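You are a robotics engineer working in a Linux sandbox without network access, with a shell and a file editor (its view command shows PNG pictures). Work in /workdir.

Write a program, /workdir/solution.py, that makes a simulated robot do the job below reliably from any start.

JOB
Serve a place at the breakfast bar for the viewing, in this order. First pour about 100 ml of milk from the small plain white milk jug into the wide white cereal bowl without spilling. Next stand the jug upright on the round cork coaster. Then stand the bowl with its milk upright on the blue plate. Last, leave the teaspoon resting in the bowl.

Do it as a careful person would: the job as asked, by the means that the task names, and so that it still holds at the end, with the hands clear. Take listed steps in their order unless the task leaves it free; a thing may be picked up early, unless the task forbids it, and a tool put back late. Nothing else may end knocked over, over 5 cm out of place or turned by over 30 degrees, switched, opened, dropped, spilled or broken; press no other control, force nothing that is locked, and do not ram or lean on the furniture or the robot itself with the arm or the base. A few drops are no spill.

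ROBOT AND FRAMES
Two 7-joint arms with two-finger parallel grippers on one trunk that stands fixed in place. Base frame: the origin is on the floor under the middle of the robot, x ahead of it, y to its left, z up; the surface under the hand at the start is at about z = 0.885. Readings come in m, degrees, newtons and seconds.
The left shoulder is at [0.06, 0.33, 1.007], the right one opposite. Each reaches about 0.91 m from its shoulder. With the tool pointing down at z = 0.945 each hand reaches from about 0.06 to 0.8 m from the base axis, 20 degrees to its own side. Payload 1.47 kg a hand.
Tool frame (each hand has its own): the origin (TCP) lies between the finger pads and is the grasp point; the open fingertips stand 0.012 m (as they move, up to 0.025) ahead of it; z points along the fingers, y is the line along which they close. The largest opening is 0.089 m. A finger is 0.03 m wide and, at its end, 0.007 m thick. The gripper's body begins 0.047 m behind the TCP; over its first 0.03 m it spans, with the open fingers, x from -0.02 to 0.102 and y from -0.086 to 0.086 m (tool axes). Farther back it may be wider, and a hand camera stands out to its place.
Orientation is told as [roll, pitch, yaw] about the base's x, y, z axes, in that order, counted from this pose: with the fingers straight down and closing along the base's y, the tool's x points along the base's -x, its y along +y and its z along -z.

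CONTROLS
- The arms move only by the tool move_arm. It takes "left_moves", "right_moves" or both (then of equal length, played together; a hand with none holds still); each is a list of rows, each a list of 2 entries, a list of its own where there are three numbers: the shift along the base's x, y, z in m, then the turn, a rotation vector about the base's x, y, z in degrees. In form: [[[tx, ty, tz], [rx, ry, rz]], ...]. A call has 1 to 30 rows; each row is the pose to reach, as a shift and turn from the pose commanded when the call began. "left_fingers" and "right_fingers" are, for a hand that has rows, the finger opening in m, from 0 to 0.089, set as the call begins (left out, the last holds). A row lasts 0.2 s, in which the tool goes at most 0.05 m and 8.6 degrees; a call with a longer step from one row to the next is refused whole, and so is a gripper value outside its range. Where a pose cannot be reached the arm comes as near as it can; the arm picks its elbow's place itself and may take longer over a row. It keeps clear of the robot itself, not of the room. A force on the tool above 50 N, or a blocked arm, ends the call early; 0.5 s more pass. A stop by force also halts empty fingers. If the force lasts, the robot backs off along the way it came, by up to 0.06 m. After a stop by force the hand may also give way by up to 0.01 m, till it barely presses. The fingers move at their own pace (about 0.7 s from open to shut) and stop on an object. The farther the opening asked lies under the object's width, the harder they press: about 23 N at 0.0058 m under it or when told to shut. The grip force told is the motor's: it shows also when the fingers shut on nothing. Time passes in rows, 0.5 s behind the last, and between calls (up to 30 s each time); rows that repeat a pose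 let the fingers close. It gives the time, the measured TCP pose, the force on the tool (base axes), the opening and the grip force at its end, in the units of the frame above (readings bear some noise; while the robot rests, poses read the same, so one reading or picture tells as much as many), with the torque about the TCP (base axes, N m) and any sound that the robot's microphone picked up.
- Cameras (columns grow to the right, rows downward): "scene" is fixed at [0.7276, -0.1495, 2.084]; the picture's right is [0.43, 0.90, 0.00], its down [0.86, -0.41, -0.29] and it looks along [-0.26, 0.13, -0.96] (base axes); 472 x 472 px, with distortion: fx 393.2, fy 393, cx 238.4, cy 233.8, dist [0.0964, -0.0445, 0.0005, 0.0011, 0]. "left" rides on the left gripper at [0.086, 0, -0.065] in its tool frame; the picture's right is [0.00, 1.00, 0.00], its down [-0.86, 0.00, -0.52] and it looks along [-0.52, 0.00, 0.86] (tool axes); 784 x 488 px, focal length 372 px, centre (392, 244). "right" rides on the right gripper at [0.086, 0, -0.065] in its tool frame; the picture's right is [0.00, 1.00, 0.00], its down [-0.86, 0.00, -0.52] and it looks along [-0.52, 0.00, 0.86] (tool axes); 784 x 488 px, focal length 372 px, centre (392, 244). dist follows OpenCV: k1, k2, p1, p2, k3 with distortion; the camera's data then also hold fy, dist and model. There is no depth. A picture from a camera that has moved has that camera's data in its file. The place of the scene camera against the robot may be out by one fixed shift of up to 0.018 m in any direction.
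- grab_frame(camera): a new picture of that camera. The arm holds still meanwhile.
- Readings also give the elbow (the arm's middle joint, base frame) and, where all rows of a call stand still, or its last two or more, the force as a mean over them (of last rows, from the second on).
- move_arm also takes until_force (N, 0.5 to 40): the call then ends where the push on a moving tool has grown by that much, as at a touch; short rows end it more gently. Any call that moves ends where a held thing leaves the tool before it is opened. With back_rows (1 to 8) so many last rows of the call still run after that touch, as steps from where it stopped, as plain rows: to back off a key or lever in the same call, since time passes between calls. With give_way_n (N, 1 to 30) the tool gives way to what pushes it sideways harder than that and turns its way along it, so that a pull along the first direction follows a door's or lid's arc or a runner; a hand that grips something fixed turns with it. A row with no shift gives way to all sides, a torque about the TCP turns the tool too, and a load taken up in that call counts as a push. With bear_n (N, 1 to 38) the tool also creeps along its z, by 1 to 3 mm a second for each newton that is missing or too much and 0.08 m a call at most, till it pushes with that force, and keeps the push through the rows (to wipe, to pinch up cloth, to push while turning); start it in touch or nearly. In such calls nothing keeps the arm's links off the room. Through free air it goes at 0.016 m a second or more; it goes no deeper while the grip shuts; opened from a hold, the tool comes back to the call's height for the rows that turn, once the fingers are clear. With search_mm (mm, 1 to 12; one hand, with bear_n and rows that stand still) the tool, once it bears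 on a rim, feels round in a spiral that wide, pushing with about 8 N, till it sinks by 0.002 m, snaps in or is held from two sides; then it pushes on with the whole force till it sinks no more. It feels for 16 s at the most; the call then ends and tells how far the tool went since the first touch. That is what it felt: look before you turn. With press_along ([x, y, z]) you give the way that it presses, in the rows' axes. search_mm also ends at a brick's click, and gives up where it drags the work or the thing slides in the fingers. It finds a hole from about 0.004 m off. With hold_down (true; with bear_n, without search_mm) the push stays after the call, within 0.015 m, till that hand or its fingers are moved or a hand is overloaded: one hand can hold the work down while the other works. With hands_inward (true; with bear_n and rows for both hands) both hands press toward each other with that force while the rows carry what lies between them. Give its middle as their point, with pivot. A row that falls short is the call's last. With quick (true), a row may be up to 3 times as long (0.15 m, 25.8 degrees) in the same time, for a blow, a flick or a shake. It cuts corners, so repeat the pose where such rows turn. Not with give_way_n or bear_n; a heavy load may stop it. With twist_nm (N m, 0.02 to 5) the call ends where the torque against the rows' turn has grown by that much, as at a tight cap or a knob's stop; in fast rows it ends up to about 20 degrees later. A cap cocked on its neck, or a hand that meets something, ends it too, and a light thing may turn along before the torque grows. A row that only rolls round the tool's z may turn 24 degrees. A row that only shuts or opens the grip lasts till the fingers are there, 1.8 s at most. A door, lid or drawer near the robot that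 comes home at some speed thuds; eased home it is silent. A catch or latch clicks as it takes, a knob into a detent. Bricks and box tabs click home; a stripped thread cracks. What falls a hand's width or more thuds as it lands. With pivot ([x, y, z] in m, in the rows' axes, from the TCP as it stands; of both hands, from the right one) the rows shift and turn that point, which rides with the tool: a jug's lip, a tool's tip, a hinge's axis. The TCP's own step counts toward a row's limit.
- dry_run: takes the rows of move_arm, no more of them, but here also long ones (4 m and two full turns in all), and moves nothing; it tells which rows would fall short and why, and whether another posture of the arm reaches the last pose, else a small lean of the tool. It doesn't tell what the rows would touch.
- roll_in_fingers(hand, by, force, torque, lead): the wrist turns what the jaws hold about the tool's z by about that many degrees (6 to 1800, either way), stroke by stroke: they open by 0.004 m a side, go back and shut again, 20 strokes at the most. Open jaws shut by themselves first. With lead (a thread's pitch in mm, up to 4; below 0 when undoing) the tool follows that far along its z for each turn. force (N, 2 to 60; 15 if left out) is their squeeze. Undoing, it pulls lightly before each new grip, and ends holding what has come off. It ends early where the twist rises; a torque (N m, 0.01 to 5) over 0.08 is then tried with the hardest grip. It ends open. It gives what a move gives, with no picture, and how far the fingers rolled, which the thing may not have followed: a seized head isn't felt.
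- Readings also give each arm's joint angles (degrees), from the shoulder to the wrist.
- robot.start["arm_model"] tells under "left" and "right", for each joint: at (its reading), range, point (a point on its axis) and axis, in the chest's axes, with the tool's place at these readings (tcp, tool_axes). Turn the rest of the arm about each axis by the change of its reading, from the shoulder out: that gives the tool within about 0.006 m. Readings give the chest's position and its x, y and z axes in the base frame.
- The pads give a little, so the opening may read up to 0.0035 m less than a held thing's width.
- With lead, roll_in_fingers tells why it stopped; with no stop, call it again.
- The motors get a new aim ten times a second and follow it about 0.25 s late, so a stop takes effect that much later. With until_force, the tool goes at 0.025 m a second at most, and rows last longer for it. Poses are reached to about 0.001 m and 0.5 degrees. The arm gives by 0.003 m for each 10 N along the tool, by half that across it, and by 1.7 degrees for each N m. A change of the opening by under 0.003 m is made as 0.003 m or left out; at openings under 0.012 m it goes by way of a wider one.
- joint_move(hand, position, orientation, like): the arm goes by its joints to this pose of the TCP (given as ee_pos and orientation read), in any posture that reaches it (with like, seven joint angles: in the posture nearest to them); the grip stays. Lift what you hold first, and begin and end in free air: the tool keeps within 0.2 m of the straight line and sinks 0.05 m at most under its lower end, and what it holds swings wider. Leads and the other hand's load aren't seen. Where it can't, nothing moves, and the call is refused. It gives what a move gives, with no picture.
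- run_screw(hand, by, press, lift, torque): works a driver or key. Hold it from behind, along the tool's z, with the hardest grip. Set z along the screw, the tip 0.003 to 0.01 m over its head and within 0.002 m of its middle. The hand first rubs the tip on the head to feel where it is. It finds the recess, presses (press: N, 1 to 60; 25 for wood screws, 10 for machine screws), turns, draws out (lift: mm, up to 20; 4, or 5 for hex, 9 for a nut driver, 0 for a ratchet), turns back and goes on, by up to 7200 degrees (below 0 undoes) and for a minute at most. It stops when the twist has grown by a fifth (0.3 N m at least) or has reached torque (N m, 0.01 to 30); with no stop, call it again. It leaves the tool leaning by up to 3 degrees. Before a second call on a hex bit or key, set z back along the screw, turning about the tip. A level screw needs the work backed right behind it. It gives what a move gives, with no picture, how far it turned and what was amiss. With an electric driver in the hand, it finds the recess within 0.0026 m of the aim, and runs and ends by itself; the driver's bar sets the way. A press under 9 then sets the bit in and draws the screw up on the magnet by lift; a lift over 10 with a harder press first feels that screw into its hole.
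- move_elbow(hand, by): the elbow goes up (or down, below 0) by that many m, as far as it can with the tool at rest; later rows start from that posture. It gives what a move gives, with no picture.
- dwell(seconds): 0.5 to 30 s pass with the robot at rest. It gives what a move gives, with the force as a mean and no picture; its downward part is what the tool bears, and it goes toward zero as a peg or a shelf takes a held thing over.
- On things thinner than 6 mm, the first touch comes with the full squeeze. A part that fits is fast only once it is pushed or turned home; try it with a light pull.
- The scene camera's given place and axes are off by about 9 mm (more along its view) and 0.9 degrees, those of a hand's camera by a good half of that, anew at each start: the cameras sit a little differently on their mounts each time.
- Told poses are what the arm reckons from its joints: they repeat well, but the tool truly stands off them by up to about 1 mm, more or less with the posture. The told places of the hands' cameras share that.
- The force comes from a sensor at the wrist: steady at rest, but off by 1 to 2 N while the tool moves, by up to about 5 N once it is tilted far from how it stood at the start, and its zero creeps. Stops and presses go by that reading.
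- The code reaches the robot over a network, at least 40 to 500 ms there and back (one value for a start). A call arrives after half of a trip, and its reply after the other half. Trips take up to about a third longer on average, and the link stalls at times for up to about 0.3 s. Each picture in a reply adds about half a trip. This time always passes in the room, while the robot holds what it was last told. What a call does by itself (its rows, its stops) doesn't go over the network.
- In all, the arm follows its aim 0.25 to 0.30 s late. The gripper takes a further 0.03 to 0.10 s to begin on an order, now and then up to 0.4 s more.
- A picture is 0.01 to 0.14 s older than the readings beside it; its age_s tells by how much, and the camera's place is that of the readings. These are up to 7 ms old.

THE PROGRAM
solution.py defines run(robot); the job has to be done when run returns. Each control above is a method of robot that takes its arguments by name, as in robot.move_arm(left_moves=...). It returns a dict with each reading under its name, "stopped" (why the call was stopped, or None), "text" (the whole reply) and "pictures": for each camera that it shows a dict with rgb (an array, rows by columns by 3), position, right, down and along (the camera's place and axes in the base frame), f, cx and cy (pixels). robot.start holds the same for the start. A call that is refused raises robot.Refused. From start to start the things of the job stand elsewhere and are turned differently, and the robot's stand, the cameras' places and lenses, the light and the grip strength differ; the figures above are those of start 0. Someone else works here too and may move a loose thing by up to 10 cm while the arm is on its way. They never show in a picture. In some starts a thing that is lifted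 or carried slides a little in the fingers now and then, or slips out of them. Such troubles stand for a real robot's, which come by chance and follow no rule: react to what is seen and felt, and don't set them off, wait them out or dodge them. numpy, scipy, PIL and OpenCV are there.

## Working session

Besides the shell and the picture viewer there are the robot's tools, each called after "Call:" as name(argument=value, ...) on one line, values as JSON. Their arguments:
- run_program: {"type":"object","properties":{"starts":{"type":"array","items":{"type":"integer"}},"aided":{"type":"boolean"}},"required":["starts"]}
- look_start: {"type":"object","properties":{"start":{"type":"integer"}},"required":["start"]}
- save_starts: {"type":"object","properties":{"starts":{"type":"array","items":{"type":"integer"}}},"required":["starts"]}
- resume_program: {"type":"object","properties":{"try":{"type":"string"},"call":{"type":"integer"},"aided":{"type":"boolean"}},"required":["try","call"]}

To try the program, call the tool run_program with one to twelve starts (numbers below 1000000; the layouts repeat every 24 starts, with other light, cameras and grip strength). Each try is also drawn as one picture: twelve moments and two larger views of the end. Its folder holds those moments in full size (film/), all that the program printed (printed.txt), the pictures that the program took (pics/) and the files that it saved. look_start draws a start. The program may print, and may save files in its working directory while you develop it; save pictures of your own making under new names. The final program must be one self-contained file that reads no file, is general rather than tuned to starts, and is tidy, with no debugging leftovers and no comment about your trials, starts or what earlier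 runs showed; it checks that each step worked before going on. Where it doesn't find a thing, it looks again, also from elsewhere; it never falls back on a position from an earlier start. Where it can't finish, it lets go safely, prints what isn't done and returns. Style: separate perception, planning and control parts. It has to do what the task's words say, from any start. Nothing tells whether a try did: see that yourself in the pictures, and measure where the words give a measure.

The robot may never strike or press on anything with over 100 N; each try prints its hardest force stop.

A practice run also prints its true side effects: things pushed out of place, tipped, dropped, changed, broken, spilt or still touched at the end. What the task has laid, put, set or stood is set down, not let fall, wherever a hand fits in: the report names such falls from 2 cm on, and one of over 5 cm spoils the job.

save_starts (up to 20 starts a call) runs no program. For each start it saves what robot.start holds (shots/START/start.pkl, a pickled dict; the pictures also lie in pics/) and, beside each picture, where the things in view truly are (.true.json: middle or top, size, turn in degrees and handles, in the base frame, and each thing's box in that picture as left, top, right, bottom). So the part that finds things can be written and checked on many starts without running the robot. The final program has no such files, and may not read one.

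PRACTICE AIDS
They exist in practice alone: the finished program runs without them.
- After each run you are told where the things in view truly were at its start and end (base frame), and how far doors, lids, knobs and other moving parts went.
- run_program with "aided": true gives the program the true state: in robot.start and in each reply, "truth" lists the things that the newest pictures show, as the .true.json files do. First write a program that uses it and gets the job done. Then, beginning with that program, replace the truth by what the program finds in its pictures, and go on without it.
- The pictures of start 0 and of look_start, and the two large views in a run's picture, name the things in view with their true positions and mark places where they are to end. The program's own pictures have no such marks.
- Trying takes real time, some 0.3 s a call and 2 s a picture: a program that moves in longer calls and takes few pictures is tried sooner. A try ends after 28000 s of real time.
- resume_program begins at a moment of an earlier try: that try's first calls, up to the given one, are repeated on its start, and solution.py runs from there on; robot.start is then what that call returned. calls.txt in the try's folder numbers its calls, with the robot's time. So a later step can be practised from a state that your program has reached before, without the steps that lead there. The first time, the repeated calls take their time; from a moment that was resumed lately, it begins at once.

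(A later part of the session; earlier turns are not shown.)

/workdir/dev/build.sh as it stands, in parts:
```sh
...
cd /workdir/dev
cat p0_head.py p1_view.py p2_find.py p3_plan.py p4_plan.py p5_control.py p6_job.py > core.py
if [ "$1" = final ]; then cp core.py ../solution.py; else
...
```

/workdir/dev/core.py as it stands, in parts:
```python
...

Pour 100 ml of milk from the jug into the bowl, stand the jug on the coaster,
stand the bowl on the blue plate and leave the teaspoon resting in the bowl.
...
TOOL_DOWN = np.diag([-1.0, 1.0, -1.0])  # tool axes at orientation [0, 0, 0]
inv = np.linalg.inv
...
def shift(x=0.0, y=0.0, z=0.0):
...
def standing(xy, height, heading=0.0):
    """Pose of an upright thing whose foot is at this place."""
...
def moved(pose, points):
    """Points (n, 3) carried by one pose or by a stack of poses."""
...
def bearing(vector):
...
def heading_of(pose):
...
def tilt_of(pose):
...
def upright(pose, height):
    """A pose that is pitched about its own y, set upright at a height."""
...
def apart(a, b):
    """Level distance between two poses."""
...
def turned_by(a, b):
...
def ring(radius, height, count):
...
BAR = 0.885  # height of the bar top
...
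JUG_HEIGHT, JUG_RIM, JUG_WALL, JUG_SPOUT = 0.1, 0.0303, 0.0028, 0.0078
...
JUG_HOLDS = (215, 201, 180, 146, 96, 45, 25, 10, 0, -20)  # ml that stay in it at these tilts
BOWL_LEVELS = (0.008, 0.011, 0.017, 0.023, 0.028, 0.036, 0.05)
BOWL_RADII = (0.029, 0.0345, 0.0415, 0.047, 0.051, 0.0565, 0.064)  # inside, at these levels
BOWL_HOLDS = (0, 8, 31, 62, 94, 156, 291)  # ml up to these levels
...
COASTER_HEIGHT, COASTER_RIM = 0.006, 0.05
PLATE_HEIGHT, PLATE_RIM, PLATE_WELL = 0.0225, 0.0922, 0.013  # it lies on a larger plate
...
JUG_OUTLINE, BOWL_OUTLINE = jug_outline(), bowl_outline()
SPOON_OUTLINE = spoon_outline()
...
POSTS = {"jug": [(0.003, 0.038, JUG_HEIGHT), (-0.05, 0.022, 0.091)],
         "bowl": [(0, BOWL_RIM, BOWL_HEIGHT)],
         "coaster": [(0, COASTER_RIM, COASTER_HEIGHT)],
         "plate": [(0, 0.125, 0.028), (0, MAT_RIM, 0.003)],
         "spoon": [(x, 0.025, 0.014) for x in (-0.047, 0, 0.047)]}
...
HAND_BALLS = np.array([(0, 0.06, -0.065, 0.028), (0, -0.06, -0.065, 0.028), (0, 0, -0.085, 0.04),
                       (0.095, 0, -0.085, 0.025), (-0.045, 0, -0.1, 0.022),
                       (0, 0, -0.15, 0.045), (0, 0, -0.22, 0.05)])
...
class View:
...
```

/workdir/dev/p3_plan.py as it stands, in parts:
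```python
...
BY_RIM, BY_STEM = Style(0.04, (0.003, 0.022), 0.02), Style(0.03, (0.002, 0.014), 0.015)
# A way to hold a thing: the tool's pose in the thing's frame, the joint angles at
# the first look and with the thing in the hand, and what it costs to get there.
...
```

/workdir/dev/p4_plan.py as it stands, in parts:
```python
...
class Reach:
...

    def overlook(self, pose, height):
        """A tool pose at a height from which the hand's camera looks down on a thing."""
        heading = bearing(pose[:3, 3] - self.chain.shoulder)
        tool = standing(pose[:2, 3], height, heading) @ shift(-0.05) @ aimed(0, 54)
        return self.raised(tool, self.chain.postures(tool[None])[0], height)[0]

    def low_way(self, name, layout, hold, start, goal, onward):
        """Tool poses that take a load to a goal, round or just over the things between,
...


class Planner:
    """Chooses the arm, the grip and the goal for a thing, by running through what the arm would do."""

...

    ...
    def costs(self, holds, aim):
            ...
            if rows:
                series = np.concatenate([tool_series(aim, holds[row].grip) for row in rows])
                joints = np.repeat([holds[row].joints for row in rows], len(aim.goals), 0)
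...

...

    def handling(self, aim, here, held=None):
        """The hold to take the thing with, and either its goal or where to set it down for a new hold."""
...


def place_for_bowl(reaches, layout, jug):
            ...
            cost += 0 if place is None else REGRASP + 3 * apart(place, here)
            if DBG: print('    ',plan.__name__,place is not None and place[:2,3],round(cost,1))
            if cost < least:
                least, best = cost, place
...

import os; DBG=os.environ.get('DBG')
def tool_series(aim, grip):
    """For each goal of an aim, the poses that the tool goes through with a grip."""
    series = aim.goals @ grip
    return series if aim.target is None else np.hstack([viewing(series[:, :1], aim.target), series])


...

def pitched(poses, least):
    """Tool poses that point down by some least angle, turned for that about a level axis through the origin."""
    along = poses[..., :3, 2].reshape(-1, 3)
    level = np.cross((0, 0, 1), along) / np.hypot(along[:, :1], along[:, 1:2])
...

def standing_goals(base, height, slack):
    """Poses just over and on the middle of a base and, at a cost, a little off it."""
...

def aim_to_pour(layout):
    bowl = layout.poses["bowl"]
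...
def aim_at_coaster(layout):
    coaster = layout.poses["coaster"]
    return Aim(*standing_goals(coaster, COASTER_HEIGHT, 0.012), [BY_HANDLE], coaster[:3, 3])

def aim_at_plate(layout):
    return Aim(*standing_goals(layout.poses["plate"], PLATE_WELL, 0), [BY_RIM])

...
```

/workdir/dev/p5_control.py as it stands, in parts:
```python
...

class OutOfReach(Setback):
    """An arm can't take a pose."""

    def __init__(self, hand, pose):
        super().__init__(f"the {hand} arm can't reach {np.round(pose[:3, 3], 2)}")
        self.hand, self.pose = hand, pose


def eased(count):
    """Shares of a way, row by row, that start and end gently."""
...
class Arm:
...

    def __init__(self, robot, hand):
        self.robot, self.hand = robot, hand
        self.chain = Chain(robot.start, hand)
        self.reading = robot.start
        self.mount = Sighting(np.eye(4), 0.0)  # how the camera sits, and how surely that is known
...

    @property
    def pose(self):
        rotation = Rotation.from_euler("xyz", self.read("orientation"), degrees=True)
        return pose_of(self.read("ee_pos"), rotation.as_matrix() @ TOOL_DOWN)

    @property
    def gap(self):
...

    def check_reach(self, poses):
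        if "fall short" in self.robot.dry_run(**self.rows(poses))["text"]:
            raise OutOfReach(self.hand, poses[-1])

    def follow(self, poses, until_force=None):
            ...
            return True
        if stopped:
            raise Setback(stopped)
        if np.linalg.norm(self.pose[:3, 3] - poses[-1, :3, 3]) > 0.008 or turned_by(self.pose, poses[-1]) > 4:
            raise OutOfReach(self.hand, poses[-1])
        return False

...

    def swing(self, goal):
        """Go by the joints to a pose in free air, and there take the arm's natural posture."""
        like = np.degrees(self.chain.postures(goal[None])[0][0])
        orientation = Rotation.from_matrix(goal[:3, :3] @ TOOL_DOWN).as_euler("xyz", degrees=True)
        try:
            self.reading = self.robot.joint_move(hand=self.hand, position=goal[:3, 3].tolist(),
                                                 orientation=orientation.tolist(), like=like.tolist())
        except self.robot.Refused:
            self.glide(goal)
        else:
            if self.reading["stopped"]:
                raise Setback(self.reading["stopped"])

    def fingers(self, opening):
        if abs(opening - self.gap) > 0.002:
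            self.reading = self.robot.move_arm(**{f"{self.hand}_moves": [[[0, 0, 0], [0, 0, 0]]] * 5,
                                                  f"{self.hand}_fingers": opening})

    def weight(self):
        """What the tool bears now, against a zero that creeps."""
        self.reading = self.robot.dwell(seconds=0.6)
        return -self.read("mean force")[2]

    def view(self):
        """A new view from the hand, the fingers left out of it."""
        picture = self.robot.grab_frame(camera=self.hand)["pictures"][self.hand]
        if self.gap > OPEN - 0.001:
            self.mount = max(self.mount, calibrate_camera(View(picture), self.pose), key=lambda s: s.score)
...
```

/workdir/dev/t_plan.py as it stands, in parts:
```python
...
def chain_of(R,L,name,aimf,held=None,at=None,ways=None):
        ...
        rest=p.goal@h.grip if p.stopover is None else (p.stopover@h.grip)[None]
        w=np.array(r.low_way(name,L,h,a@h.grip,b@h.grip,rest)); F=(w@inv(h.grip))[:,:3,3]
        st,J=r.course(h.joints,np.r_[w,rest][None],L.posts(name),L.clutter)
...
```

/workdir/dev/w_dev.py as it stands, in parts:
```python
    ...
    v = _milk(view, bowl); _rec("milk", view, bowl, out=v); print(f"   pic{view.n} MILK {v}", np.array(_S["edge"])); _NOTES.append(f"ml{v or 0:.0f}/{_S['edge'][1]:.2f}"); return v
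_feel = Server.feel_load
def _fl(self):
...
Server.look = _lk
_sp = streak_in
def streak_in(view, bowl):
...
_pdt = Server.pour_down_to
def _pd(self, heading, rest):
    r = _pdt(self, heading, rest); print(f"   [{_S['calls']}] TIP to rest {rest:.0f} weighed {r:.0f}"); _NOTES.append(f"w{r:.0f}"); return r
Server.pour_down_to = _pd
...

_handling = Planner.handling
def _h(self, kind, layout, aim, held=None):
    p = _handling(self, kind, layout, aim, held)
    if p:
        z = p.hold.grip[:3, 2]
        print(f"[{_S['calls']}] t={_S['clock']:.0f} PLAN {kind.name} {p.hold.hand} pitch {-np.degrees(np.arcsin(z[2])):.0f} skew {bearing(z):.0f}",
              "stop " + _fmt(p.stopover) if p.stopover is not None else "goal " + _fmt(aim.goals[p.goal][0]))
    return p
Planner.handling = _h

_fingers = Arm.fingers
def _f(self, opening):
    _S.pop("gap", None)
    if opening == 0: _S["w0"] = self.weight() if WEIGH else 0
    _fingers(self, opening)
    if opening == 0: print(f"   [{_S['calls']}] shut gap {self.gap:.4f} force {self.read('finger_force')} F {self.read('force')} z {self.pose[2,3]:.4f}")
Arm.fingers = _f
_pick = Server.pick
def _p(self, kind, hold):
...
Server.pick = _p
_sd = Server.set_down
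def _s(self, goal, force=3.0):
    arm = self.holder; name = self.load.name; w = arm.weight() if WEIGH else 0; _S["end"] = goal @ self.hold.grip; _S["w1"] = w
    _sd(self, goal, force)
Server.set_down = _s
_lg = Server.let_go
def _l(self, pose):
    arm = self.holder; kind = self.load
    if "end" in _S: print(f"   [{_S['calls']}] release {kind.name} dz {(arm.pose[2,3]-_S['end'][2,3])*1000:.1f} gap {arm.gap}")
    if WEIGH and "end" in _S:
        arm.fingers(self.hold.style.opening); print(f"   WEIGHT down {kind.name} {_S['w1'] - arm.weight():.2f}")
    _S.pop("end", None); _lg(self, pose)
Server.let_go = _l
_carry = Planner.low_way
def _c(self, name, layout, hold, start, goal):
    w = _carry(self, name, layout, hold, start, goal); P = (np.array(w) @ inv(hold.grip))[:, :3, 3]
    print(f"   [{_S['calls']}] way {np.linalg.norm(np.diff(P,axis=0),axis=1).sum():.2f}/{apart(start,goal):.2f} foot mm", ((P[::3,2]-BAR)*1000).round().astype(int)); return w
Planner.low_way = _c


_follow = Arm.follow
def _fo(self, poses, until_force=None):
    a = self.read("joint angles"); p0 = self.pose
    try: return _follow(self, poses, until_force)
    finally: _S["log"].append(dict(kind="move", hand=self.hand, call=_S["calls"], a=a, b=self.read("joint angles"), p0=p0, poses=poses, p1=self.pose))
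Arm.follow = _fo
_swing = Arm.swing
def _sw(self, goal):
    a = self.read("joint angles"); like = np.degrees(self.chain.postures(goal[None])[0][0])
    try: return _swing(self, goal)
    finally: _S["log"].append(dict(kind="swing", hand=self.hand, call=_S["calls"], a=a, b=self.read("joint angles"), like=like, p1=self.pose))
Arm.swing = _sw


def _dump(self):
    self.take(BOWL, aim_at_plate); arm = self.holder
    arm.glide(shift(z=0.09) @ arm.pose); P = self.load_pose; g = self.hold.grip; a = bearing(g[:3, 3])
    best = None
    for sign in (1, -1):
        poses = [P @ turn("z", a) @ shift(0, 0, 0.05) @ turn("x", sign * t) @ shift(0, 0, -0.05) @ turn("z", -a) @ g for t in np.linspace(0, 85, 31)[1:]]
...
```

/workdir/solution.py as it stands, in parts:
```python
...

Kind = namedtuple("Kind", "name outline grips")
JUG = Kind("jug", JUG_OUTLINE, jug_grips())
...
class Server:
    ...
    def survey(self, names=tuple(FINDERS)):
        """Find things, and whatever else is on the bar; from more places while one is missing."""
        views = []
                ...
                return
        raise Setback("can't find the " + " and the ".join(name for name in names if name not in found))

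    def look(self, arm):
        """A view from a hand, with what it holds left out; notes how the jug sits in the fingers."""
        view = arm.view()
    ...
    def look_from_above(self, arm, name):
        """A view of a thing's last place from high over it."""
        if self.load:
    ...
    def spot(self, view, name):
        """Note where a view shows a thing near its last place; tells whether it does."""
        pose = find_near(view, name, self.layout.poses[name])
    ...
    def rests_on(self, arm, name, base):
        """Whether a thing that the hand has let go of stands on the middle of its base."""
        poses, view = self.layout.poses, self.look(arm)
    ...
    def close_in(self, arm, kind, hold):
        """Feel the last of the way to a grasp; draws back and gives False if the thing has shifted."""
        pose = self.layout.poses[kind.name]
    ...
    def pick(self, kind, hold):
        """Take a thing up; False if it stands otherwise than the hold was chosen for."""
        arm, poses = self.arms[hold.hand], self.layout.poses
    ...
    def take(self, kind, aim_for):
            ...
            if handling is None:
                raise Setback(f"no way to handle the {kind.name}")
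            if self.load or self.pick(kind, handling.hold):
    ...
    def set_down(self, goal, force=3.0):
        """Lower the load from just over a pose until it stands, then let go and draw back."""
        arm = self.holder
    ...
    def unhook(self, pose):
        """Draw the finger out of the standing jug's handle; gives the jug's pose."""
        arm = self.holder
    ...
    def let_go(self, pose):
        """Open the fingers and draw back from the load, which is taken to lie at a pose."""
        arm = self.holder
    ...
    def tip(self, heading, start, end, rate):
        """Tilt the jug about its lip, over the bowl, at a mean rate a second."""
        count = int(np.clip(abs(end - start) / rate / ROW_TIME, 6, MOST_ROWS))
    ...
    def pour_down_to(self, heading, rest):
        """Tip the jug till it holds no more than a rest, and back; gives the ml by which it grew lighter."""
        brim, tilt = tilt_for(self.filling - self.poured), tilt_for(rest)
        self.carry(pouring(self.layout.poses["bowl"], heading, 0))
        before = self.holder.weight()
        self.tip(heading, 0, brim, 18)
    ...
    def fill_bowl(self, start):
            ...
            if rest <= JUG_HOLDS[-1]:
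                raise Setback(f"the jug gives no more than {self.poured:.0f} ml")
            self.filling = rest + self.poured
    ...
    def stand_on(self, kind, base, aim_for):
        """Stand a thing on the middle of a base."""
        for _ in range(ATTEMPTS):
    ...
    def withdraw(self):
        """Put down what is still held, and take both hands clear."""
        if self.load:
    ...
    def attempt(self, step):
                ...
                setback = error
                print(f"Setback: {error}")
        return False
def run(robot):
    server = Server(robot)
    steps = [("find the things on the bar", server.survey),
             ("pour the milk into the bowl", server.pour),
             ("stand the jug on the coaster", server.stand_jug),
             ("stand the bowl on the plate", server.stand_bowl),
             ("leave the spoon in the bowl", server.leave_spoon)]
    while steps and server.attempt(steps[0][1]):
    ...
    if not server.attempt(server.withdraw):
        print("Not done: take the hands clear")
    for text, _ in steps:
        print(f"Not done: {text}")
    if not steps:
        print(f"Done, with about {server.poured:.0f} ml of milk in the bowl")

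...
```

```bash
cd /workdir/runs; grep -n "pic1[0-9] \|PLAN\|way\|Setback\|STOP" 027_start2/detail.txt | sed -n 1,40p | cut -c1-170; head -c 1500 027_start2/printed.txt; sed -n 40,62p 027_start2/calls.txt | cut -c1-200
```

```text
12:[10] t=20 PLAN jug right pitch 18 skew 90 goal (0.4791,-0.2505,0.978) h0
18:   [24] way 0.67/0.57 foot mm [20 20 20 22 23 23 23 20 20 20 63 95]
23:   [28] way 0.25/0.25 foot mm [90 87 88 88 89 89 90 90 91 92 92 93]
25:   [38] way 0.28/0.28 foot mm [ 94  94  94  94  93  93  93  93  93  93  93 100]
26:   [41] pic10 in hand s0.93 turn [-4.  0. -1.] tilt 4 true 2
27:   pic10 held jug tilt 2/4 off [ 0.  6. -4.] gap 0.0144
28:   [41] pic10 bowl:  (0.5694,-0.2537,0.884) h0 s0.72 d0 err [ 1.4 -1.7 -0.6] 0
29:   pic10 MILK None [0.0115 0.3009]
30:   [41] way 0.28/0.28 foot mm [100  92  92  92  92  92  92  92  92  92  92  92]
32:   [51] way 0.32/0.31 foot mm [ 92  92  92  92  92  93  93  93  93  93  95 105]
33:   [54] pic11 in hand s0.90 turn [-2. -0. -2.] tilt 2 true 2
34:   pic11 held jug tilt 2/2 off [-0.  1. -3.] gap 0.0144
35:   [54] pic11 bowl:  (0.5693,-0.2534,0.884) h0 s0.74 d0 err [ 1.3 -1.4 -1.2] 0
36:   pic11 MILK None [0.0275 0.3399]
37:   [54] way 0.32/0.31 foot mm [104  92  92  92  92  92  92  92  92  92  92  92]
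39:   [64] way 0.34/0.34 foot mm [ 91  91  91  91  91  91  91  91  91  91  94 106]
41:Setback: the right arm can't reach [ 0.58 -0.55  1.05]
42:[66] t=153 PLAN jug right pitch 7 skew 94 goal (0.4863,-0.2311,0.977) h-15
43:   [66] way 0.32/0.30 foot mm [ 91  91  91  91  91  91  91  91  91  91  98 106]
44:   [69] pic12 in hand s0.94 turn [-1. -1. -1.] tilt 1 true 0
45:   pic12 held jug tilt 0/1 off [-1.  1. -2.] gap 0.0144
46:   [69] pic12 bowl:  (0.5688,-0.2538,0.883) h0 s0.76 d1 err [ 0.8 -1.8 -1.7] 0
47:   pic12 MILK None [0.0313 0.3334]
48:[69] t=161 PLAN jug right pitch 7 skew 94 goal (0.9166,-0.1931,0.891) h-45
49:   [69] way 0.18/0.20 foot mm [107 107 107 107 107 107 107 106 106 106 106 106]
50:   [72] pic13 in hand s0.91 turn [1. 2. 0.] tilt 2 true 1
51:   pic13 held jug tilt 1/2 off [-3. -4. -1.] gap 0.0144
52:   [72] pic13 coaster:  (0.9140,-0.2070,0.885) h0 s0.99 d14 err [-7. -8.  0.] 0
53:   [72] way 0.38/0.34 foot mm [103  55  25  25  25  25  26  26  26  26  26  26]
54:   [76] pic14 in hand s0.95 turn [-4. -1. -1.] tilt 4 true 4
55:   pic14 held jug tilt 4/4 off [ 0.  2. -5.] gap 0.0144
56:   [82] pic15 close jug 0.83 d3.2 true-exp [ 2.  -2.2  0. ] 2 tilt 0
57:   [85] pic16 close jug 0.88 d0.8 true-exp [-1.2 -1.4  0. ] 1 tilt 0
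59:   [89] pic17 jug: MISS (0.9135,-0.2098,0.891) h-43 s0.47 d2 err [-0.3  0.1  0.3] -0
60:   [93] pic18 jug:  (0.9129,-0.2091,0.891) h-43 s0.70 d3 err [-0.9  0.8  0.2] -0
61:   [93] pic18 coaster:  (0.9203,-0.1997,0.885) h0 s0.59 d10 err [-0.7 -0.7  0. ] 0
62:[93] t=198 PLAN bowl right pitch 70 skew -60 goal (0.3966,0.0641,0.898) h45
63:   [96] pic19 bowl:  (0.5500,-0.2407,0.884) h0 s0.79 d23 err [-1.  -0.7 -1.5] 0
64:[96] t=206 PLAN bowl right pitch 70 skew -45 goal (0.3966,0.0641,0.898) h30
70:   [110] way 0.37/0.32 foot mm [20 20 23 48 48 48 48 48 48 48 48 33]
Setback: the right arm can't reach [ 0.58 -0.55  1.05]
Setback: stopped in row 7 (left hand): the held thing left the tool; the commanded pose is now the measured one
Done, with about 117 ml of milk in the bowl
held@9:turn8 ml0/0.06 w-2 held@10:turn4 ml0/0.30 w71 ml0/0.34 w46 ml0/0.33 jug@17:miss0.47 bowl@19:moved23 close-bowl@23:0.53 spoon@30:moved33 streak0.44
clock 352.5 calls 181 pics 36 cpu 52
40 96.0 s move_arm
41 96.2 s grab_frame
42 97.0 s dry_run
43 102.0 s move_arm
44 103.3 s dwell
45 103.5 s dry_run
46 107.3 s move_arm
47 107.5 s dry_run
48 111.3 s move_arm
49 114.0 s dwell
50 118.7 s move_arm
51 120.1 s dwell
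52 120.4 s dry_run
53 126.0 s move_arm
54 126.2 s grab_frame
55 127.2 s dry_run
56 132.8 s move_arm
57 134.1 s dwell
58 134.4 s dry_run
59 139.1 s move_arm
60 139.3 s dry_run
61 141.9 s move_arm
62 144.7 s dwell
```

```bash
cd /workdir/dev; python3 - <<'E'
s=open('p5_control.py').read()
s=s.replace('''class OutOfReach(Setback):
    """An arm can't take a pose."""

    def __init__(self, hand, pose):
        super().__init__(f"the {hand} arm can't reach {np.round(pose[:3, 3], 2)}")
        self.hand, self.pose = hand, pose


''','')
s=s.replace('''    def __init__(self, robot, hand):
        self.robot, self.hand = robot, hand
        self.chain = Chain(robot.start, hand)
''','''    def __init__(self, robot, hand, reach):
        self.robot, self.hand, self.reach, self.chain = robot, hand, reach, reach.chain
''')
s=s.replace('''    @property
    def gap(self):''','''    @property
    def joints(self):
        return np.radians(self.read("joint angles"))

    @property
    def gap(self):''')
s=s.replace('''    def check_reach(self, poses):
        if "fall short" in self.robot.dry_run(**self.rows(poses))["text"]:
            raise OutOfReach(self.hand, poses[-1])
''','''    def fail_at(self, pose, reason):
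        """Give up a move, and have later plans keep off its pose."""
        self.reach.shun(pose, 10)
        raise Setback(f"{self.hand} hand to {np.round(pose[:3, 3], 2)}: {reason}")

    def check_reach(self, poses):
        if "fall short" in self.robot.dry_run(**self.rows(poses))["text"]:
            self.fail_at(poses[-1], "out of reach")
''')
s=s.replace('''        if stopped:
            raise Setback(stopped)
        if np.linalg.norm(self.pose[:3, 3] - poses[-1, :3, 3]) > 0.008 or turned_by(self.pose, poses[-1]) > 4:
            raise OutOfReach(self.hand, poses[-1])
''','''        if stopped and "left the tool" in stopped:
            raise Setback(stopped)
        if stopped:
            self.fail_at(self.pose, stopped)
        if np.linalg.norm(self.pose[:3, 3] - poses[-1, :3, 3]) > 0.008 or turned_by(self.pose, poses[-1]) > 4:
            self.fail_at(poses[-1], "fell short")
''')
s=s.replace('''    def swing(self, goal):
        """Go by the joints to a pose in free air, and there take the arm's natural posture."""
        like = np.degrees(self.chain.postures(goal[None])[0][0])
        orientation = Rotation.from_matrix(goal[:3, :3] @ TOOL_DOWN).as_euler("xyz", degrees=True)
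        try:
            self.reading = self.robot.joint_move(hand=self.hand, position=goal[:3, 3].tolist(),
                                                 orientation=orientation.tolist(), like=like.tolist())
''','''    def swing(self, goal, posture):
        """Go by the joints to a pose in free air, and there take a posture."""
        angles = Rotation.from_matrix(goal[:3, :3] @ TOOL_DOWN).as_euler("xyz", degrees=True)
        try:
            self.reading = self.robot.joint_move(hand=self.hand, position=goal[:3, 3].tolist(),
                                                 orientation=angles.tolist(), like=np.degrees(posture).tolist())
''')
s=s.replace('''            if self.reading["stopped"]:
                raise Setback(self.reading["stopped"])
''','''            if self.reading["stopped"]:
                self.fail_at(goal, self.reading["stopped"])

    def rise(self, height=LOFT):
        if self.pose[2, 3] < height - 0.01:
            self.glide(self.reach.raised(self.pose, self.joints, height)[0], speed=0.22)

    def go_to(self, goal, posture=None):
        """Bring the empty hand to a pose from above, with the arm in its natural or in a given posture."""
        posture = self.chain.postures(goal[None])[0] if posture is None else posture
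        self.rise()
        if goal[2, 3] < LOFT - 0.01:
            self.swing(*self.reach.raised(goal, posture, LOFT))
            self.glide(goal, speed=0.22)
        else:
            self.swing(goal, posture)
''')
open('p5_control.py','w').write(s)

s=open('p4_plan.py').read()
s=s.replace('''def tool_series(aim, grip):
    """For each goal of an aim, the poses that the tool goes through with a grip."""
    series = aim.goals @ grip
    return series if aim.target is None else np.hstack([viewing(series[:, :1], aim.target), series])
''','''def tool_series(goals, grip, target=None):
    """The tool's poses for one or many series of a thing's poses, led by one to look at a target from."""
    series = goals @ grip
    return series if target is None else np.concatenate([viewing(series[..., :1, :, :], target), series], -3)
''').replace("tool_series(aim, holds[row].grip)","tool_series(aim.goals, holds[row].grip, aim.target)")
a=s.index('    def low_way('); b=s.index('class Planner')
s=s[:a]+'''    def low_way(self, name, layout, hold, start, series):
        """Tool poses that take a load to the first of a series, round or just over the things
        between, and leave the arm in a posture to go on through the others."""
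        shares, posts = np.linspace(0, 1, 33), layout.all_posts(name)
        direct, bulge = self.chain.arc(start, series[0])(shares), np.sin(np.pi * shares) ** 0.8
        bows = [(0, 0, height) for height in (0, 0.06, 0.12)]
        bows += [bow for size in (0.05, 0.1, 0.16, 0.23) for bow in ring(size, 0, 8)]
        ways, costs = [], []
        for bow, (margin, risk) in itertools.product(bows, ((MARGIN, 0), (0.004, 6))):
            way = direct.copy()
            way[:, :2, 3] += np.outer(bulge, bow[:2])
            load, balls = way @ inv(hold.grip), moved(way, HAND_BALLS[:, :3])
            floor = np.max([roof((load @ shift(x))[:, :3, 3], radius + margin, posts)
                            for x, radius, _ in POSTS[name]], axis=0)
            for_load = np.maximum(floor + LIFT, BAR + hold.style.lift) - load[:, 2, 3]
            for_hand = roof(balls, 0.03 + margin, posts) + HAND_BALLS[:, 3] + 0.01 - balls[..., 2]
            heights = np.maximum(way[:, 2, 3] + np.maximum(for_load, for_hand.max(axis=1)),
                                 direct[:, 2, 3].min() + bulge * bow[2])
            heights[[0, -1]] = np.maximum(heights, direct[:, 2, 3])[[0, -1]]
            steps = np.linalg.norm(np.diff(way[:, :2, 3], axis=0, prepend=way[:1, :2, 3]), axis=1)
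            along = np.cumsum(steps)
            way[:, 2, 3] = (heights - np.abs(along[:, None] - along)).max(axis=1)
            drop = (way @ inv(hold.grip))[:, 2, 3] - BAR
            ways.append(way)
            costs.append(risk + steps @ (1 + (drop / LIFT) ** 2 + 10 * layout.beyond(load[:, :2, 3])))
        obstacles = layout.posts(name), layout.clutter
        strain, postures = self.course(hold.joints, np.array(ways)[:, 2::2], *obstacles)
        later = self.course(postures[:, -1], np.array([series] * len(ways)), *obstacles)[0]
        return [*ways[(costs + strain + later).argmin()], series[0]]


'''+s[b:]
s=s.replace('''def pitched(poses, least):
    """Tool poses that point down by some least angle, turned for that about a level axis through the origin."""
''','''def pitched(poses, least):
    """Tool poses that point down by some least angle, turned for that about a level axis through the origin."""
''')
s=s.replace('''def overlook(self, pose, height):
        """A tool pose at a height from which the hand's camera looks down on a thing."""''','''def overlook(self, pose, height):
        """A tool pose at a height from which the hand's camera looks down on a thing; and its posture."""''').replace("return self.raised(tool, self.chain.postures(tool[None])[0], height)[0]","return self.raised(tool, self.chain.postures(tool[None])[0], height)")
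open('p4_plan.py','w').write(s)
s=open('t_plan.py').read()
s=s.replace("r.low_way(name,L,h,a@h.grip,b@h.grip,rest)","r.low_way(name,L,h,a@h.grip,np.r_[(b@h.grip)[None],rest])")
open('t_plan.py','w').write(s)
E
cat > p6_job.py <<'E'


# =============================================================================
# The job
# =============================================================================

MILK = 100.0  # ml to pour
MILK_WEIGHT = 0.0101  # N a ml
LARGEST_TIP = 90.0  # ml to pour between two looks
CENTRED = 0.024  # how far from the middle of its base a thing may stand
LIFTING_SPEED, CARRYING_SPEED = 0.04, 0.12
MOST_ROUNDS, MOST_SETBACKS = 24, 8  # for each step

Kind = namedtuple("Kind", "name outline grips")
JUG = Kind("jug", JUG_OUTLINE, jug_grips())
BOWL = Kind("bowl", BOWL_OUTLINE, bowl_grips())
SPOON = Kind("spoon", SPOON_OUTLINE, spoon_grips())


class Load:
    """A thing in a hand."""

    def __init__(self, kind, arm, hold, seat):
        self.kind, self.arm, self.hold = kind, arm, hold
        self.seat = seat  # the tool's pose in the thing's frame, as last seen
        self.planned = seat  # the grip that the last plan was made for

    @property
    def pose(self):
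        return self.arm.pose @ inv(self.seat)

    def grip(self, pivot=0.0):
        """The seat to move by.  Where the thing has swung so far that the hand would lie
        too flat, it is let lean instead, about a point at some height over its foot."""
        return shift(z=pivot) @ pitched(shift(z=-pivot) @ self.seat, LEAST_PITCH)

    def held(self):
        """The hold as it is now, to make a plan for."""
        self.planned = self.grip()
        return self.hold._replace(grip=self.planned, joints=self.arm.joints, cost=0.0)

    def has_slid(self):
        return turned_by(self.grip(), self.planned) > 5

    def is_there(self):
        return self.arm.gap > self.hold.style.gaps[0]

    def feel(self):
        if not self.is_there():
            raise Setback(f"the {self.kind.name} isn't in the fingers")


class Server:
    """Does the job in rounds.  A round of a step looks, plans and acts, and tells whether the
    step is done; it ends early where things turn out otherwise than it was planned for."""

    def __init__(self, robot):
        self.robot = robot
        left, right = Chain(robot.start, "left"), Chain(robot.start, "right")
        self.reaches = {"left": Reach(left, right.shoulder), "right": Reach(right, left.shoulder)}
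        self.arms = {hand: Arm(robot, hand, reach) for hand, reach in self.reaches.items()}
        self.layout = self.load = None
        self.side_steps = itertools.cycle((0.0, 0.15, -0.15))  # each survey looks from other places
        self.parked = set()
        self.filling = JUG_HOLDS[0]  # the most milk that the jug can have held at first
        self.poured = 0.0

    # --- Moving an empty hand ---

    def park(self, arm):
        if arm not in self.parked:
            arm.go_to(parking_pose(arm.chain))
            self.parked.add(arm)

    def travel(self, arm, goal, posture=None):
        """Bring an empty, open hand to a pose, the other arm out of its way."""
        for other in self.arms.values():
            if other is not arm:
                self.park(other)
        self.parked.discard(arm)
        arm.rise()
        arm.fingers(OPEN)
        arm.go_to(goal, posture)

    # --- Looking ---

    def survey(self, names=tuple(FINDERS)):
        """Find things, and whatever else is on the bar; from more places while one is missing."""
        views = []
        for side_step in itertools.islice(self.side_steps, 3):
            for arm in self.arms.values():
                for pose in survey_poses(arm.chain, side_step):
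                    self.travel(arm, pose)
                    views.append(arm.view())
            found = find_all(views, names)
            if len(found) < len(names):
                self.park(self.arms["right"])
                scene = View(self.robot.grab_frame(camera="scene")["pictures"]["scene"])
                found.update(find_all([scene], [name for name in names if name not in found]))
            if len(found) == len(names):
                poses = {**(self.layout.poses if self.layout else {}), **found}
                self.layout = Layout(poses, *map_bar(views, poses))
                return True
        raise Setback("can't find the " + " and the ".join(name for name in names if name not in found))

    def look(self, arm):
        """A view from a hand, with what it holds left out; notes how the jug sits in the fingers."""
        view, load = arm.view(), self.load
        if load and load.kind is JUG:
            pose = find_held_jug(view, load.pose, arm.pose)
            if pose is not None:
                load.seat = inv(pose) @ arm.pose
        if load:
            view.hide(moved(load.pose, HULLS[load.kind.name]))
        return view

    def look_from_above(self, arm, name):
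        """A view of a thing's last place from high over it."""
        if self.load:
            arm.glide(arm.reach.raised(arm.pose, arm.joints, arm.pose[2, 3] + 0.08)[0], speed=LIFTING_SPEED)
        else:
            self.travel(arm, *arm.reach.overlook(self.layout.poses[name], LOFT))
        return self.look(arm)

    def spot(self, view, name):
        """Note where a view shows a thing near its last place; tells whether it does."""
        pose = find_near(view, name, self.layout.poses[name])
        if pose is not None:
            self.layout.poses[name] = pose
        return pose is not None

    def locate(self, arm, name):
        """Find a thing from where the hand is, or else from higher up.

        Gives the view if the thing, and what the hand holds, are as they were planned for; else None.
        """
        last, view = self.layout.poses[name], self.look(arm)
        if self.spot(view, name):
            stayed = is_near(self.layout.poses[name], last) and not (self.load and self.load.has_slid())
            return view if stayed else None
        if not self.spot(self.look_from_above(arm, name), name):
            raise OutOfSight(name)
        return None

    def rests_on(self, arm, name, base):
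        """Whether a thing that the hand has let go of stands on the middle of its base."""
        poses, view = self.layout.poses, self.look(arm)
        if not self.spot(view, name):
            view = self.look_from_above(arm, name)
            if not self.spot(view, name):
                raise OutOfSight(name)
        view.hide(moved(poses[name], HULLS[name]), margin=2)
        self.spot(view, base)
        return apart(poses[name], poses[base]) < CENTRED

    # --- Taking, carrying and setting down ---

    def close_in(self, arm, kind, hold):
        """Feel the last of the way to a grasp; draws back and gives False if the thing has shifted."""
        pose = self.layout.poses[kind.name]
        grasp = pose @ hold.grip
        arm.fingers(hold.style.opening)
        arm.glide(grasp @ shift(z=0.005 - NEAR_LOOK))
        for back in (NEAR_LOOK / 2, -0.006 if kind is SPOON else 0.0):  # beside the spoon, feel for the bar
            touched = arm.glide(grasp @ shift(z=-back), until_force=3.0)
            blocked = touched and np.linalg.norm((arm.pose - grasp)[:3, 3]) > 0.008
            if blocked or find_close_up(arm.view(), kind.outline, pose) is None:
                arm.reach.shun(grasp, 2)
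                arm.glide(shift(z=-0.004) @ grasp @ shift(z=-NEAR_LOOK), speed=LIFTING_SPEED)
                return False
        if touched:
            arm.glide(shift(z=0.0025) @ arm.pose)
        return True

    def pick(self, kind, hold):
        """Take a thing up; False if it stands otherwise than the hold was chosen for."""
        arm, poses = self.arms[hold.hand], self.layout.poses
        self.travel(arm, poses[kind.name] @ hold.grip @ shift(z=-FAR_LOOK), hold.entry)
        if not self.locate(arm, kind.name):
            return False
        arm.glide(poses[kind.name] @ hold.grip @ shift(z=-NEAR_LOOK))
        if not (self.locate(arm, kind.name) and self.close_in(arm, kind, hold)):
            return False
        arm.fingers(0.0)
        self.load = Load(kind, arm, hold, inv(poses[kind.name]) @ arm.pose)
        if not hold.style.gaps[0] < arm.gap < hold.style.gaps[1]:
            self.let_go(poses[kind.name])
            return False
        arm.glide(shift(z=hold.style.lift) @ arm.pose, speed=LIFTING_SPEED)
        self.load.feel()
        return True

    def take(self, kind, aim):
        """Work toward having a thing in a hold that serves an aim; gives the goal once that is so."""
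        if self.load and self.load.kind is not kind:
            self.put_aside()
        planner = Planner(self.reaches, self.layout, kind)
        if self.load:
            handling = planner.handling(aim, self.load.pose, self.load.held())
        else:
            handling = planner.handling(aim, self.layout.poses[kind.name])
        if handling.hold is None:
            self.put_aside()
            raise Setback(f"no way to handle the {kind.name}")
        if not (self.load or self.pick(kind, handling.hold)):
            return None
        if handling.stopover is not None:
            self.stand_at(handling.stopover)
        return handling.goal

    def carry(self, goal, target=None):
        """Bring the load to the first pose of a goal, or to where a target shows on the way there:
        level, gently, and nowhere higher than it has to be."""
        load, arm = self.load, self.load.arm
        hold = load.hold._replace(grip=load.grip(), joints=arm.joints)
        series = tool_series(np.array(goal), hold.grip, target)
        if apart(arm.pose, series[0]) > 0.02 or turned_by(arm.pose, series[0]) > 15:
            way = arm.reach.low_way(load.kind.name, self.layout, hold, arm.pose, series)
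            arm.glide(*way, speed=CARRYING_SPEED)
        elif not np.allclose(series[0], arm.pose, atol=0.001):
            arm.glide(series[0], speed=LIFTING_SPEED)
        load.feel()

    def set_down(self, pose, force=3.0):
        """Lower the load from just over a pose until it stands, then let go and draw back."""
        load, arm = self.load, self.load.arm
        end = pose @ load.grip()
        for _ in range(4):  # a touch that comes early has to be felt twice
            before = arm.pose
            if not arm.glide(shift(z=-0.015) @ end, until_force=force):
                arm.glide(shift(z=LIFT) @ end)
                raise Setback(f"nothing bears the {load.kind.name}")
            if min(arm.pose[2, 3] - end[2, 3], before[2, 3] - arm.pose[2, 3]) < 0.004:
                break
        self.let_go(self.unhook(pose) if load.hold.style is BY_HANDLE else pose)

    def stand_at(self, pose):
        """Stand the load at a pose; False, and still held, if it has slid on the way."""
        goal = [shift(z=self.load.hold.style.lift) @ pose, pose]
        self.carry(goal)
        if self.load.kind is JUG:
            self.look(self.load.arm)
            if self.load.has_slid():
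                return False
            self.carry(goal)
        self.set_down(pose)
        return True

    def unhook(self, pose):
        """Draw the finger out of the standing jug's handle; gives the jug's pose."""
        arm, entry = self.load.arm, self.load.hold.grip
        arm.fingers(BY_HANDLE.opening)
        for lower in (0.003, 0.005, 0.001):
            arm.glide(pose @ entry, speed=LIFTING_SPEED)
            seen = find_close_up(arm.view(), JUG_OUTLINE, pose)
            pose = pose if seen is None else seen
            arm.glide(pose @ entry, speed=LIFTING_SPEED)
            arm.glide(shift(z=-lower) @ pose @ entry @ shift(z=-0.03), speed=LIFTING_SPEED)
            if find_close_up(arm.view(), JUG_OUTLINE, pose) is not None:
                break
        return pose

    def let_go(self, pose):
        """Open the fingers and draw back from the load, which is taken to lie at a pose."""
        load, arm = self.load, self.load.arm
        arm.fingers(load.hold.style.opening)
        self.layout.poses[load.kind.name], self.load = pose, None
        arm.glide(arm.pose @ shift(z=-NEAR_LOOK), speed=0.1)
        arm.fingers(OPEN)
        arm.glide(arm.reach.raised(arm.pose @ shift(z=-0.03), arm.joints, arm.pose[2, 3] + 0.06)[0])

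    def put_aside(self):
        """Stand what is held, if anything, on the bare place that is easiest for its arm."""
        for _ in range(MOST_SETBACKS):
            if self.load is None:
                return
            planner = Planner(self.reaches, self.layout, self.load.kind)
            self.stand_at(planner.resting_place(self.load.pose, self.load.held()))
        raise Setback(f"the {self.load.kind.name} keeps sliding")

    # --- The steps ---

    def tip(self, heading, start, end, rate):
        """Tilt the jug about its lip, over the bowl, at a mean rate a second."""
        count = int(np.clip(abs(end - start) / rate / ROW_TIME, 6, MOST_ROWS))
        poses = np.array([pouring(self.layout.poses["bowl"], heading, start + (end - start) * share)
                          for share in eased(count)]) @ self.load.grip(JUG_HEIGHT)
        if end > start:
            self.load.arm.check_reach(poses)
        self.load.arm.follow(poses)
        self.load.feel()

    def pour_down_to(self, goal, rest):
        """Tip the jug till it holds no more than a rest, and back; gives the ml by which it grew lighter.

        Gives None, with nothing poured, where the jug has slid.
        """
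        arm, heading = self.load.arm, heading_of(goal[0])
        brim, tilt = tilt_for(self.filling - self.poured), tilt_for(rest)
        self.carry(goal)
        before = arm.weight()
        self.look(arm)
        if self.load.has_slid():
            return None
        self.tip(heading, 0, brim, 18)
        self.tip(heading, brim, tilt, 6)
        self.robot.dwell(seconds=2.0)
        self.tip(heading, tilt, 0, 18)
        return (before - arm.weight()) / MILK_WEIGHT

    def fill_bowl(self, goal, target):
        """Tip the jug further each time and measure in between; False where a new plan is needed."""
        rest = min(self.filling + 25, JUG_HOLDS[0]) - self.poured  # each grip holds the jug a little otherwise
        while True:
            self.carry(goal, target)
            view = self.locate(self.load.arm, "bowl")
            if view is None:
                return False
            self.poured = milk_in(view, self.layout.poses["bowl"]) or self.poured
            if self.poured > MILK - (15 if rest <= JUG_HOLDS[-1] else 7):
                return True
            if rest <= JUG_HOLDS[-1]:
                raise Setback(f"the jug gives no more than {self.poured:.0f} ml")
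            self.filling = rest + self.poured
            rest -= min(MILK - self.poured, LARGEST_TIP)
            weighed = self.pour_down_to(goal, rest)
            if weighed is None:
                return False
            self.poured += max(weighed, 0)

    def pour(self):
        place = None if self.load else place_for_bowl(self.reaches, self.layout, JUG)
        if place is not None:
            goal = self.take(BOWL, aim_at(place, 0.0, BY_RIM))
            if goal is not None:
                self.stand_at(goal[-1])
            return False
        aim = aim_to_pour(self.layout)
        goal = self.take(JUG, aim)
        return goal is not None and self.fill_bowl(goal, aim.target)

    def stand_on(self, kind, base, aim):
        """Stand a thing on the middle of a base."""
        goal, planned = self.take(kind, aim), self.layout.poses[base]
        if goal is None:
            return False
        arm = self.load.arm
        self.carry(goal, aim.target)
        return bool(self.locate(arm, base)
                    and self.stand_at(shift(*(self.layout.poses[base] - planned)[:2, 3]) @ goal[-1])
                    and self.rests_on(arm, kind.name, base))

    def stand_jug(self):
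        return self.stand_on(JUG, "coaster", aim_at_coaster(self.layout))

    def stand_bowl(self):
        return self.stand_on(BOWL, "plate", aim_at_plate(self.layout))

    def leave_spoon(self):
        goal, planned = self.take(SPOON, aim_into_bowl(self.layout)), self.layout.poses["bowl"]
        if goal is None:
            return False
        arm = self.load.arm
        self.carry(goal)
        if not self.locate(arm, "bowl"):
            return False
        resting = shift(*(self.layout.poses["bowl"] - planned)[:2, 3]) @ goal[-1]
        arm.glide(shift(z=0.04) @ resting @ self.load.grip())
        self.load.feel()
        self.set_down(resting, force=1.5)
        view = self.look_from_above(arm, "bowl")
        if self.spot(view, "bowl") and streak_in(view, self.layout.poses["bowl"]) > 0.1:
            return True
        raise OutOfSight("spoon")

    def withdraw(self):
        """Put down what is still held, and take both hands clear."""
        self.put_aside()
        for arm in self.arms.values():
            self.park(arm)
        return True

    # --- Setbacks ---

    def recover(self, setback):
        """Come to a state from which a round can begin."""
        load = self.load
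        if load:
            load.arm.weight()
            if not load.is_there():
                self.let_go(upright(load.pose, BAR))
            elif tilt_of(load.pose) > VIEW_PITCH + 3:
                load.arm.glide(upright(load.pose, load.pose[2, 3] + 0.03) @ load.grip())
        if isinstance(setback, OutOfSight):
            self.put_aside()
            self.survey([setback.name])

    def attempt(self, step):
        """Go through rounds of a step until it is done; tells whether it is."""
        setback, count = None, 0
        for _ in range(MOST_ROUNDS):
            try:
                if setback:
                    self.recover(setback)
                    setback = None
                if step():
                    return True
            except (Setback, self.robot.Refused) as error:
                setback, count = error, count + 1
                print(f"Setback: {error}")
                if count == MOST_SETBACKS:
                    break
        return False


def run(robot):
    server = Server(robot)
    steps = [("find the things on the bar", server.survey),
             ("pour the milk into the bowl", server.pour),
             ("stand the jug on the coaster", server.stand_jug),
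             ("stand the bowl on the plate", server.stand_bowl),
             ("leave the spoon in the bowl", server.leave_spoon)]
    while steps and server.attempt(steps[0][1]):
        steps.pop(0)
    if not server.attempt(server.withdraw):
        print("Not done: take the hands clear")
    for text, _ in steps:
        print(f"Not done: {text}")
    if not steps:
        print(f"Done, with about {server.poured:.0f} ml of milk in the bowl")
E
python3 - <<'E'
s=open('/workdir/dev/p4_plan.py').read()
a=s.index('def standing_goals'); b=s.index('def aim_to_pour')
s=s[:a]+'''def aim_at(base, height, style, slack=0.0):
    """Poses just over and on the middle of a base and, at a cost, a little off it."""
    offsets = np.r_[[[0, 0, 0]], ring(slack, 0, 4 if slack else 0)]
    goals = np.array([standing(base[:2, 3] + offset[:2], base[2, 3] + height, heading)
                      for offset in offsets for heading in range(0, 360, 15)])
    return Aim(np.stack([shift(z=LIFT) @ goals, goals], 1), np.repeat(2.0 * offsets.any(axis=1), 24), [style])


'''+s[b:]
s=s.replace('''    return Aim(*standing_goals(coaster, COASTER_HEIGHT, 0.012), [BY_HANDLE], coaster[:3, 3])''','''    return aim_at(coaster, COASTER_HEIGHT, BY_HANDLE, 0.012)._replace(target=coaster[:3, 3])''')
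s=s.replace('''    return Aim(*standing_goals(layout.poses["plate"], PLATE_WELL, 0), [BY_RIM])''','''    return aim_at(layout.poses["plate"], PLATE_WELL, BY_RIM)''')
s=s.replace('''    def handling(self, aim''','''    def resting_place(self, here, held):
        """The pose on the bare bar at which it is easiest to put the thing down, be it ever so hard."""
        stopovers = self.layout.stopovers(self.kind.name, here)
        return stopovers.goals[self.costs([held], stopovers).argmin(), 0]

    def handling(self, aim''')
s=s.replace("import os; DBG=os.environ.get('DBG')\n","").replace("            if DBG: print('    ',plan.__name__,place is not None and place[:2,3],round(cost,1))\n","")
open('/workdir/dev/p4_plan.py','w').write(s)

s=open('/workdir/dev/w_dev.py').read()
a=s.index('_feel = Server.feel_load'); b=s.index('_sp = streak_in')
s=s[:a]+'''_feel = Load.feel
def _fl(self):
    g = _S.get("gap"); _feel(self); _S["gap"] = (self.kind.name, self.arm.gap)
    if g and g[0] == self.kind.name and abs(g[1] - self.arm.gap) > 0.0005:
        print(f"   [{_S['calls']}] GAP {g} -> {self.arm.gap}"); _NOTES.append(f"gap-{g[0]}{g[1]*1000:.1f}>{self.arm.gap*1000:.1f}")
Load.feel = _fl
_look = Server.look
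def _lk(self, arm):
    v = _look(self, arm)
    t = self.load and v.truth.get(_NAMES[self.load.kind.name])
    if t: print(f"   pic{v.n} held {self.load.kind.name} tilt {t['tilt']}/{tilt_of(self.load.pose):.0f} off {((_true_pose(self.load.kind.name, t) - self.load.pose)[:3,3]*1000).round(0)} gap {arm.gap}")
    _rec("look", v, dict(self.layout.poses), self.load and self.load.pose, arm.pose)
    return v
Server.look = _lk
'''+s[b:]
s=s.replace('''def _pd(self, heading, rest):
    r = _pdt(self, heading, rest); print(f"   [{_S['calls']}] TIP to rest {rest:.0f} weighed {r:.0f}"); _NOTES.append(f"w{r:.0f}"); return r''','''def _pd(self, goal, rest):
    r = _pdt(self, goal, rest); print(f"   [{_S['calls']}] TIP to rest {rest:.0f} weighed {r}"); _NOTES.append(f"r{rest:.0f}w{r:.0f}" if r is not None else "slid"); return r''')
a=s.index('_handling = Planner.handling'); b=s.index('_fingers = Arm.fingers')
s=s[:a]+'''_handling = Planner.handling
def _h(self, aim, here, held=None):
    p = _handling(self, aim, here, held)
    _S["log"].append(dict(kind="plan", thing=self.kind.name, poses=dict(self.layout.poses), clutter=self.layout.clutter, bare=self.layout.bare, here=here, held=held and tuple(held._replace(style=tuple(held.style))), call=_S["calls"]))
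    if p.hold:
        z = p.hold.grip[:3, 2]
        print(f"[{_S['calls']}] t={_S['clock']:.0f} PLAN {self.kind.name} {p.hold.hand} pitch {-np.degrees(np.arcsin(z[2])):.0f} skew {bearing(z):.0f} cost {p.cost:.1f}",
              "stop " + _fmt(p.stopover) if p.stopover is not None else "goal " + _fmt(p.goal[0]))
        if self.kind is JUG: _NOTES.append(f"[{'h' if held else p.hold.hand[0].upper()}{p.cost:.0f}{'stop' if p.stopover is not None else ''}]")
    return p
Planner.handling = _h
_pfb = place_for_bowl
def place_for_bowl(*a):
    r = _pfb(*a)
    if r is not None: print("BOWL to", _fmt(r)); _NOTES.append("[bowl]")
    return r

'''+s[b:]
a=s.index('_pick = Server.pick'); b=s.index('def _dump')
s=s[:a]+'''_sd = Server.set_down
def _s(self, goal, force=3.0):
    _S["end"] = goal @ self.load.grip()
    _sd(self, goal, force)
Server.set_down = _s
_lg = Server.let_go
def _l(self, pose):
    arm = self.load.arm; kind = self.load.kind
    if "end" in _S: print(f"   [{_S['calls']}] release {kind.name} dz {(arm.pose[2,3]-_S['end'][2,3])*1000:.1f} gap {arm.gap}")
    _S.pop("end", None); _lg(self, pose)
Server.let_go = _l
_carry = Reach.low_way
def _c(self, name, layout, hold, start, series):
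    w = _carry(self, name, layout, hold, start, series); P = (np.array(w) @ inv(hold.grip))[:, :3, 3]
    c, J = self.course(hold.joints, np.r_[w, series][None], layout.posts(name), layout.clutter)
    print(f"   [{_S['calls']}] way {np.linalg.norm(np.diff(P,axis=0),axis=1).sum():.2f}/{apart(start,series[0]):.2f} s{c[0]:.1f} foot mm", ((P[::3,2]-BAR)*1000).round().astype(int), np.degrees(J[0,len(w)-1]).round().astype(int))
    if c[0] > 8: _NOTES.append(f"way{c[0]:.0f}")
    return w
Reach.low_way = _c


_follow = Arm.follow
def _fo(self, poses, until_force=None):
    a = self.read("joint angles"); p0 = self.pose
    try: return _follow(self, poses, until_force)
    finally: _S["log"].append(dict(kind="move", hand=self.hand, call=_S["calls"], a=a, b=self.read("joint angles"), p0=p0, poses=poses, p1=self.pose, force=self.read("force")))
Arm.follow = _fo
_swing = Arm.swing
def _sw(self, goal, posture):
    a = self.read("joint angles"); like = np.degrees(posture)
    try: return _swing(self, goal, posture)
    finally:
        _S["log"].append(dict(kind="swing", hand=self.hand, call=_S["calls"], a=a, b=self.read("joint angles"), like=like, p1=self.pose))
        d = np.abs(like - self.read("joint angles")).max()
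        if d > 8: print(f"   [{_S['calls']}] SWING", like.round(), self.read("joint angles")); _NOTES.append(f"swing{d:.0f}")
Arm.swing = _sw


'''+s[b:]
s=s.replace("    self.take(BOWL, aim_at_plate); arm = self.holder\n    arm.glide(shift(z=0.09) @ arm.pose); P = self.load_pose; g = self.hold.grip;","    if self.take(BOWL, aim_at_plate(self.layout)) is None: return False\n    arm = self.load.arm\n    arm.glide(shift(z=0.09) @ arm.pose); P = self.load.pose; g = self.load.seat;")
open('/workdir/dev/w_dev.py','w').write(s)
E
./build.sh dev
```

```text
1981 ../solution.py
```

```bash
cd /workdir/dev; export OMP_NUM_THREADS=1 OPENBLAS_NUM_THREADS=1; cat > t_milk2.py <<'E'
from ds import *
ims=[]
for e in entries(sys.argv[1],['milk']):
    v=view_of(e); bowl=e['args'][0]; lev,sc=milk_edge(v,bowl); ml=np.interp(lev,BOWL_LEVELS,BOWL_HOLDS)
    print(e['name'],e['n'],f"{ml:.0f} s{sc:.2f} was {e['out']}")
    im=cv2.cvtColor(loadpic(v.file)['rgb'],cv2.COLOR_RGB2BGR).copy()
    px=v.pixels(moved(bowl,ring(np.interp(lev,BOWL_LEVELS,BOWL_RADII),lev,24)))
    for p in px: cv2.circle(im,tuple(np.round(p).astype(int)),1,(0,0,255),-1)
    c=v.pixels(bowl[:3,3]+(0,0,.05)).astype(int); im=cv2.getRectSubPix(im,(260,220),(float(c[0]),float(c[1])))
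    cv2.putText(im,f"{e['name'][2:]}/{e['n']} {ml:.0f} {sc:.2f}",(2,14),0,.45,(255,0,0),1); ims.append(im)
sheet(ims[:int(os.environ.get('N',24))],'../pics/milk.png',6,1.0)
E
python3 t_milk2.py '028*' | tr '\n' ';'
```

```text
028_start1 9 250 s0.12 was None;028_start1 10 25 s0.37 was None;028_start1 11 88 s0.41 was 87.60000000000008;028_start1 12 94 s0.43 was 94.00000000000011;028_start5 9 233 s0.10 was None;028_start5 10 27 s0.29 was None;028_start5 11 92 s0.30 was None;028_start6 20 250 s0.14 was None;028_start6 21 21 s0.46 was 21.416666666666675;028_start6 22 92 s0.46 was 92.40000000000009;028_start6 23 98 s0.48 was 97.87500000000011;028_start7 9 250 s0.06 was None;028_start7 10 14 s0.37 was None;028_start7 11 100 s0.40 was 99.81250000000011;
```

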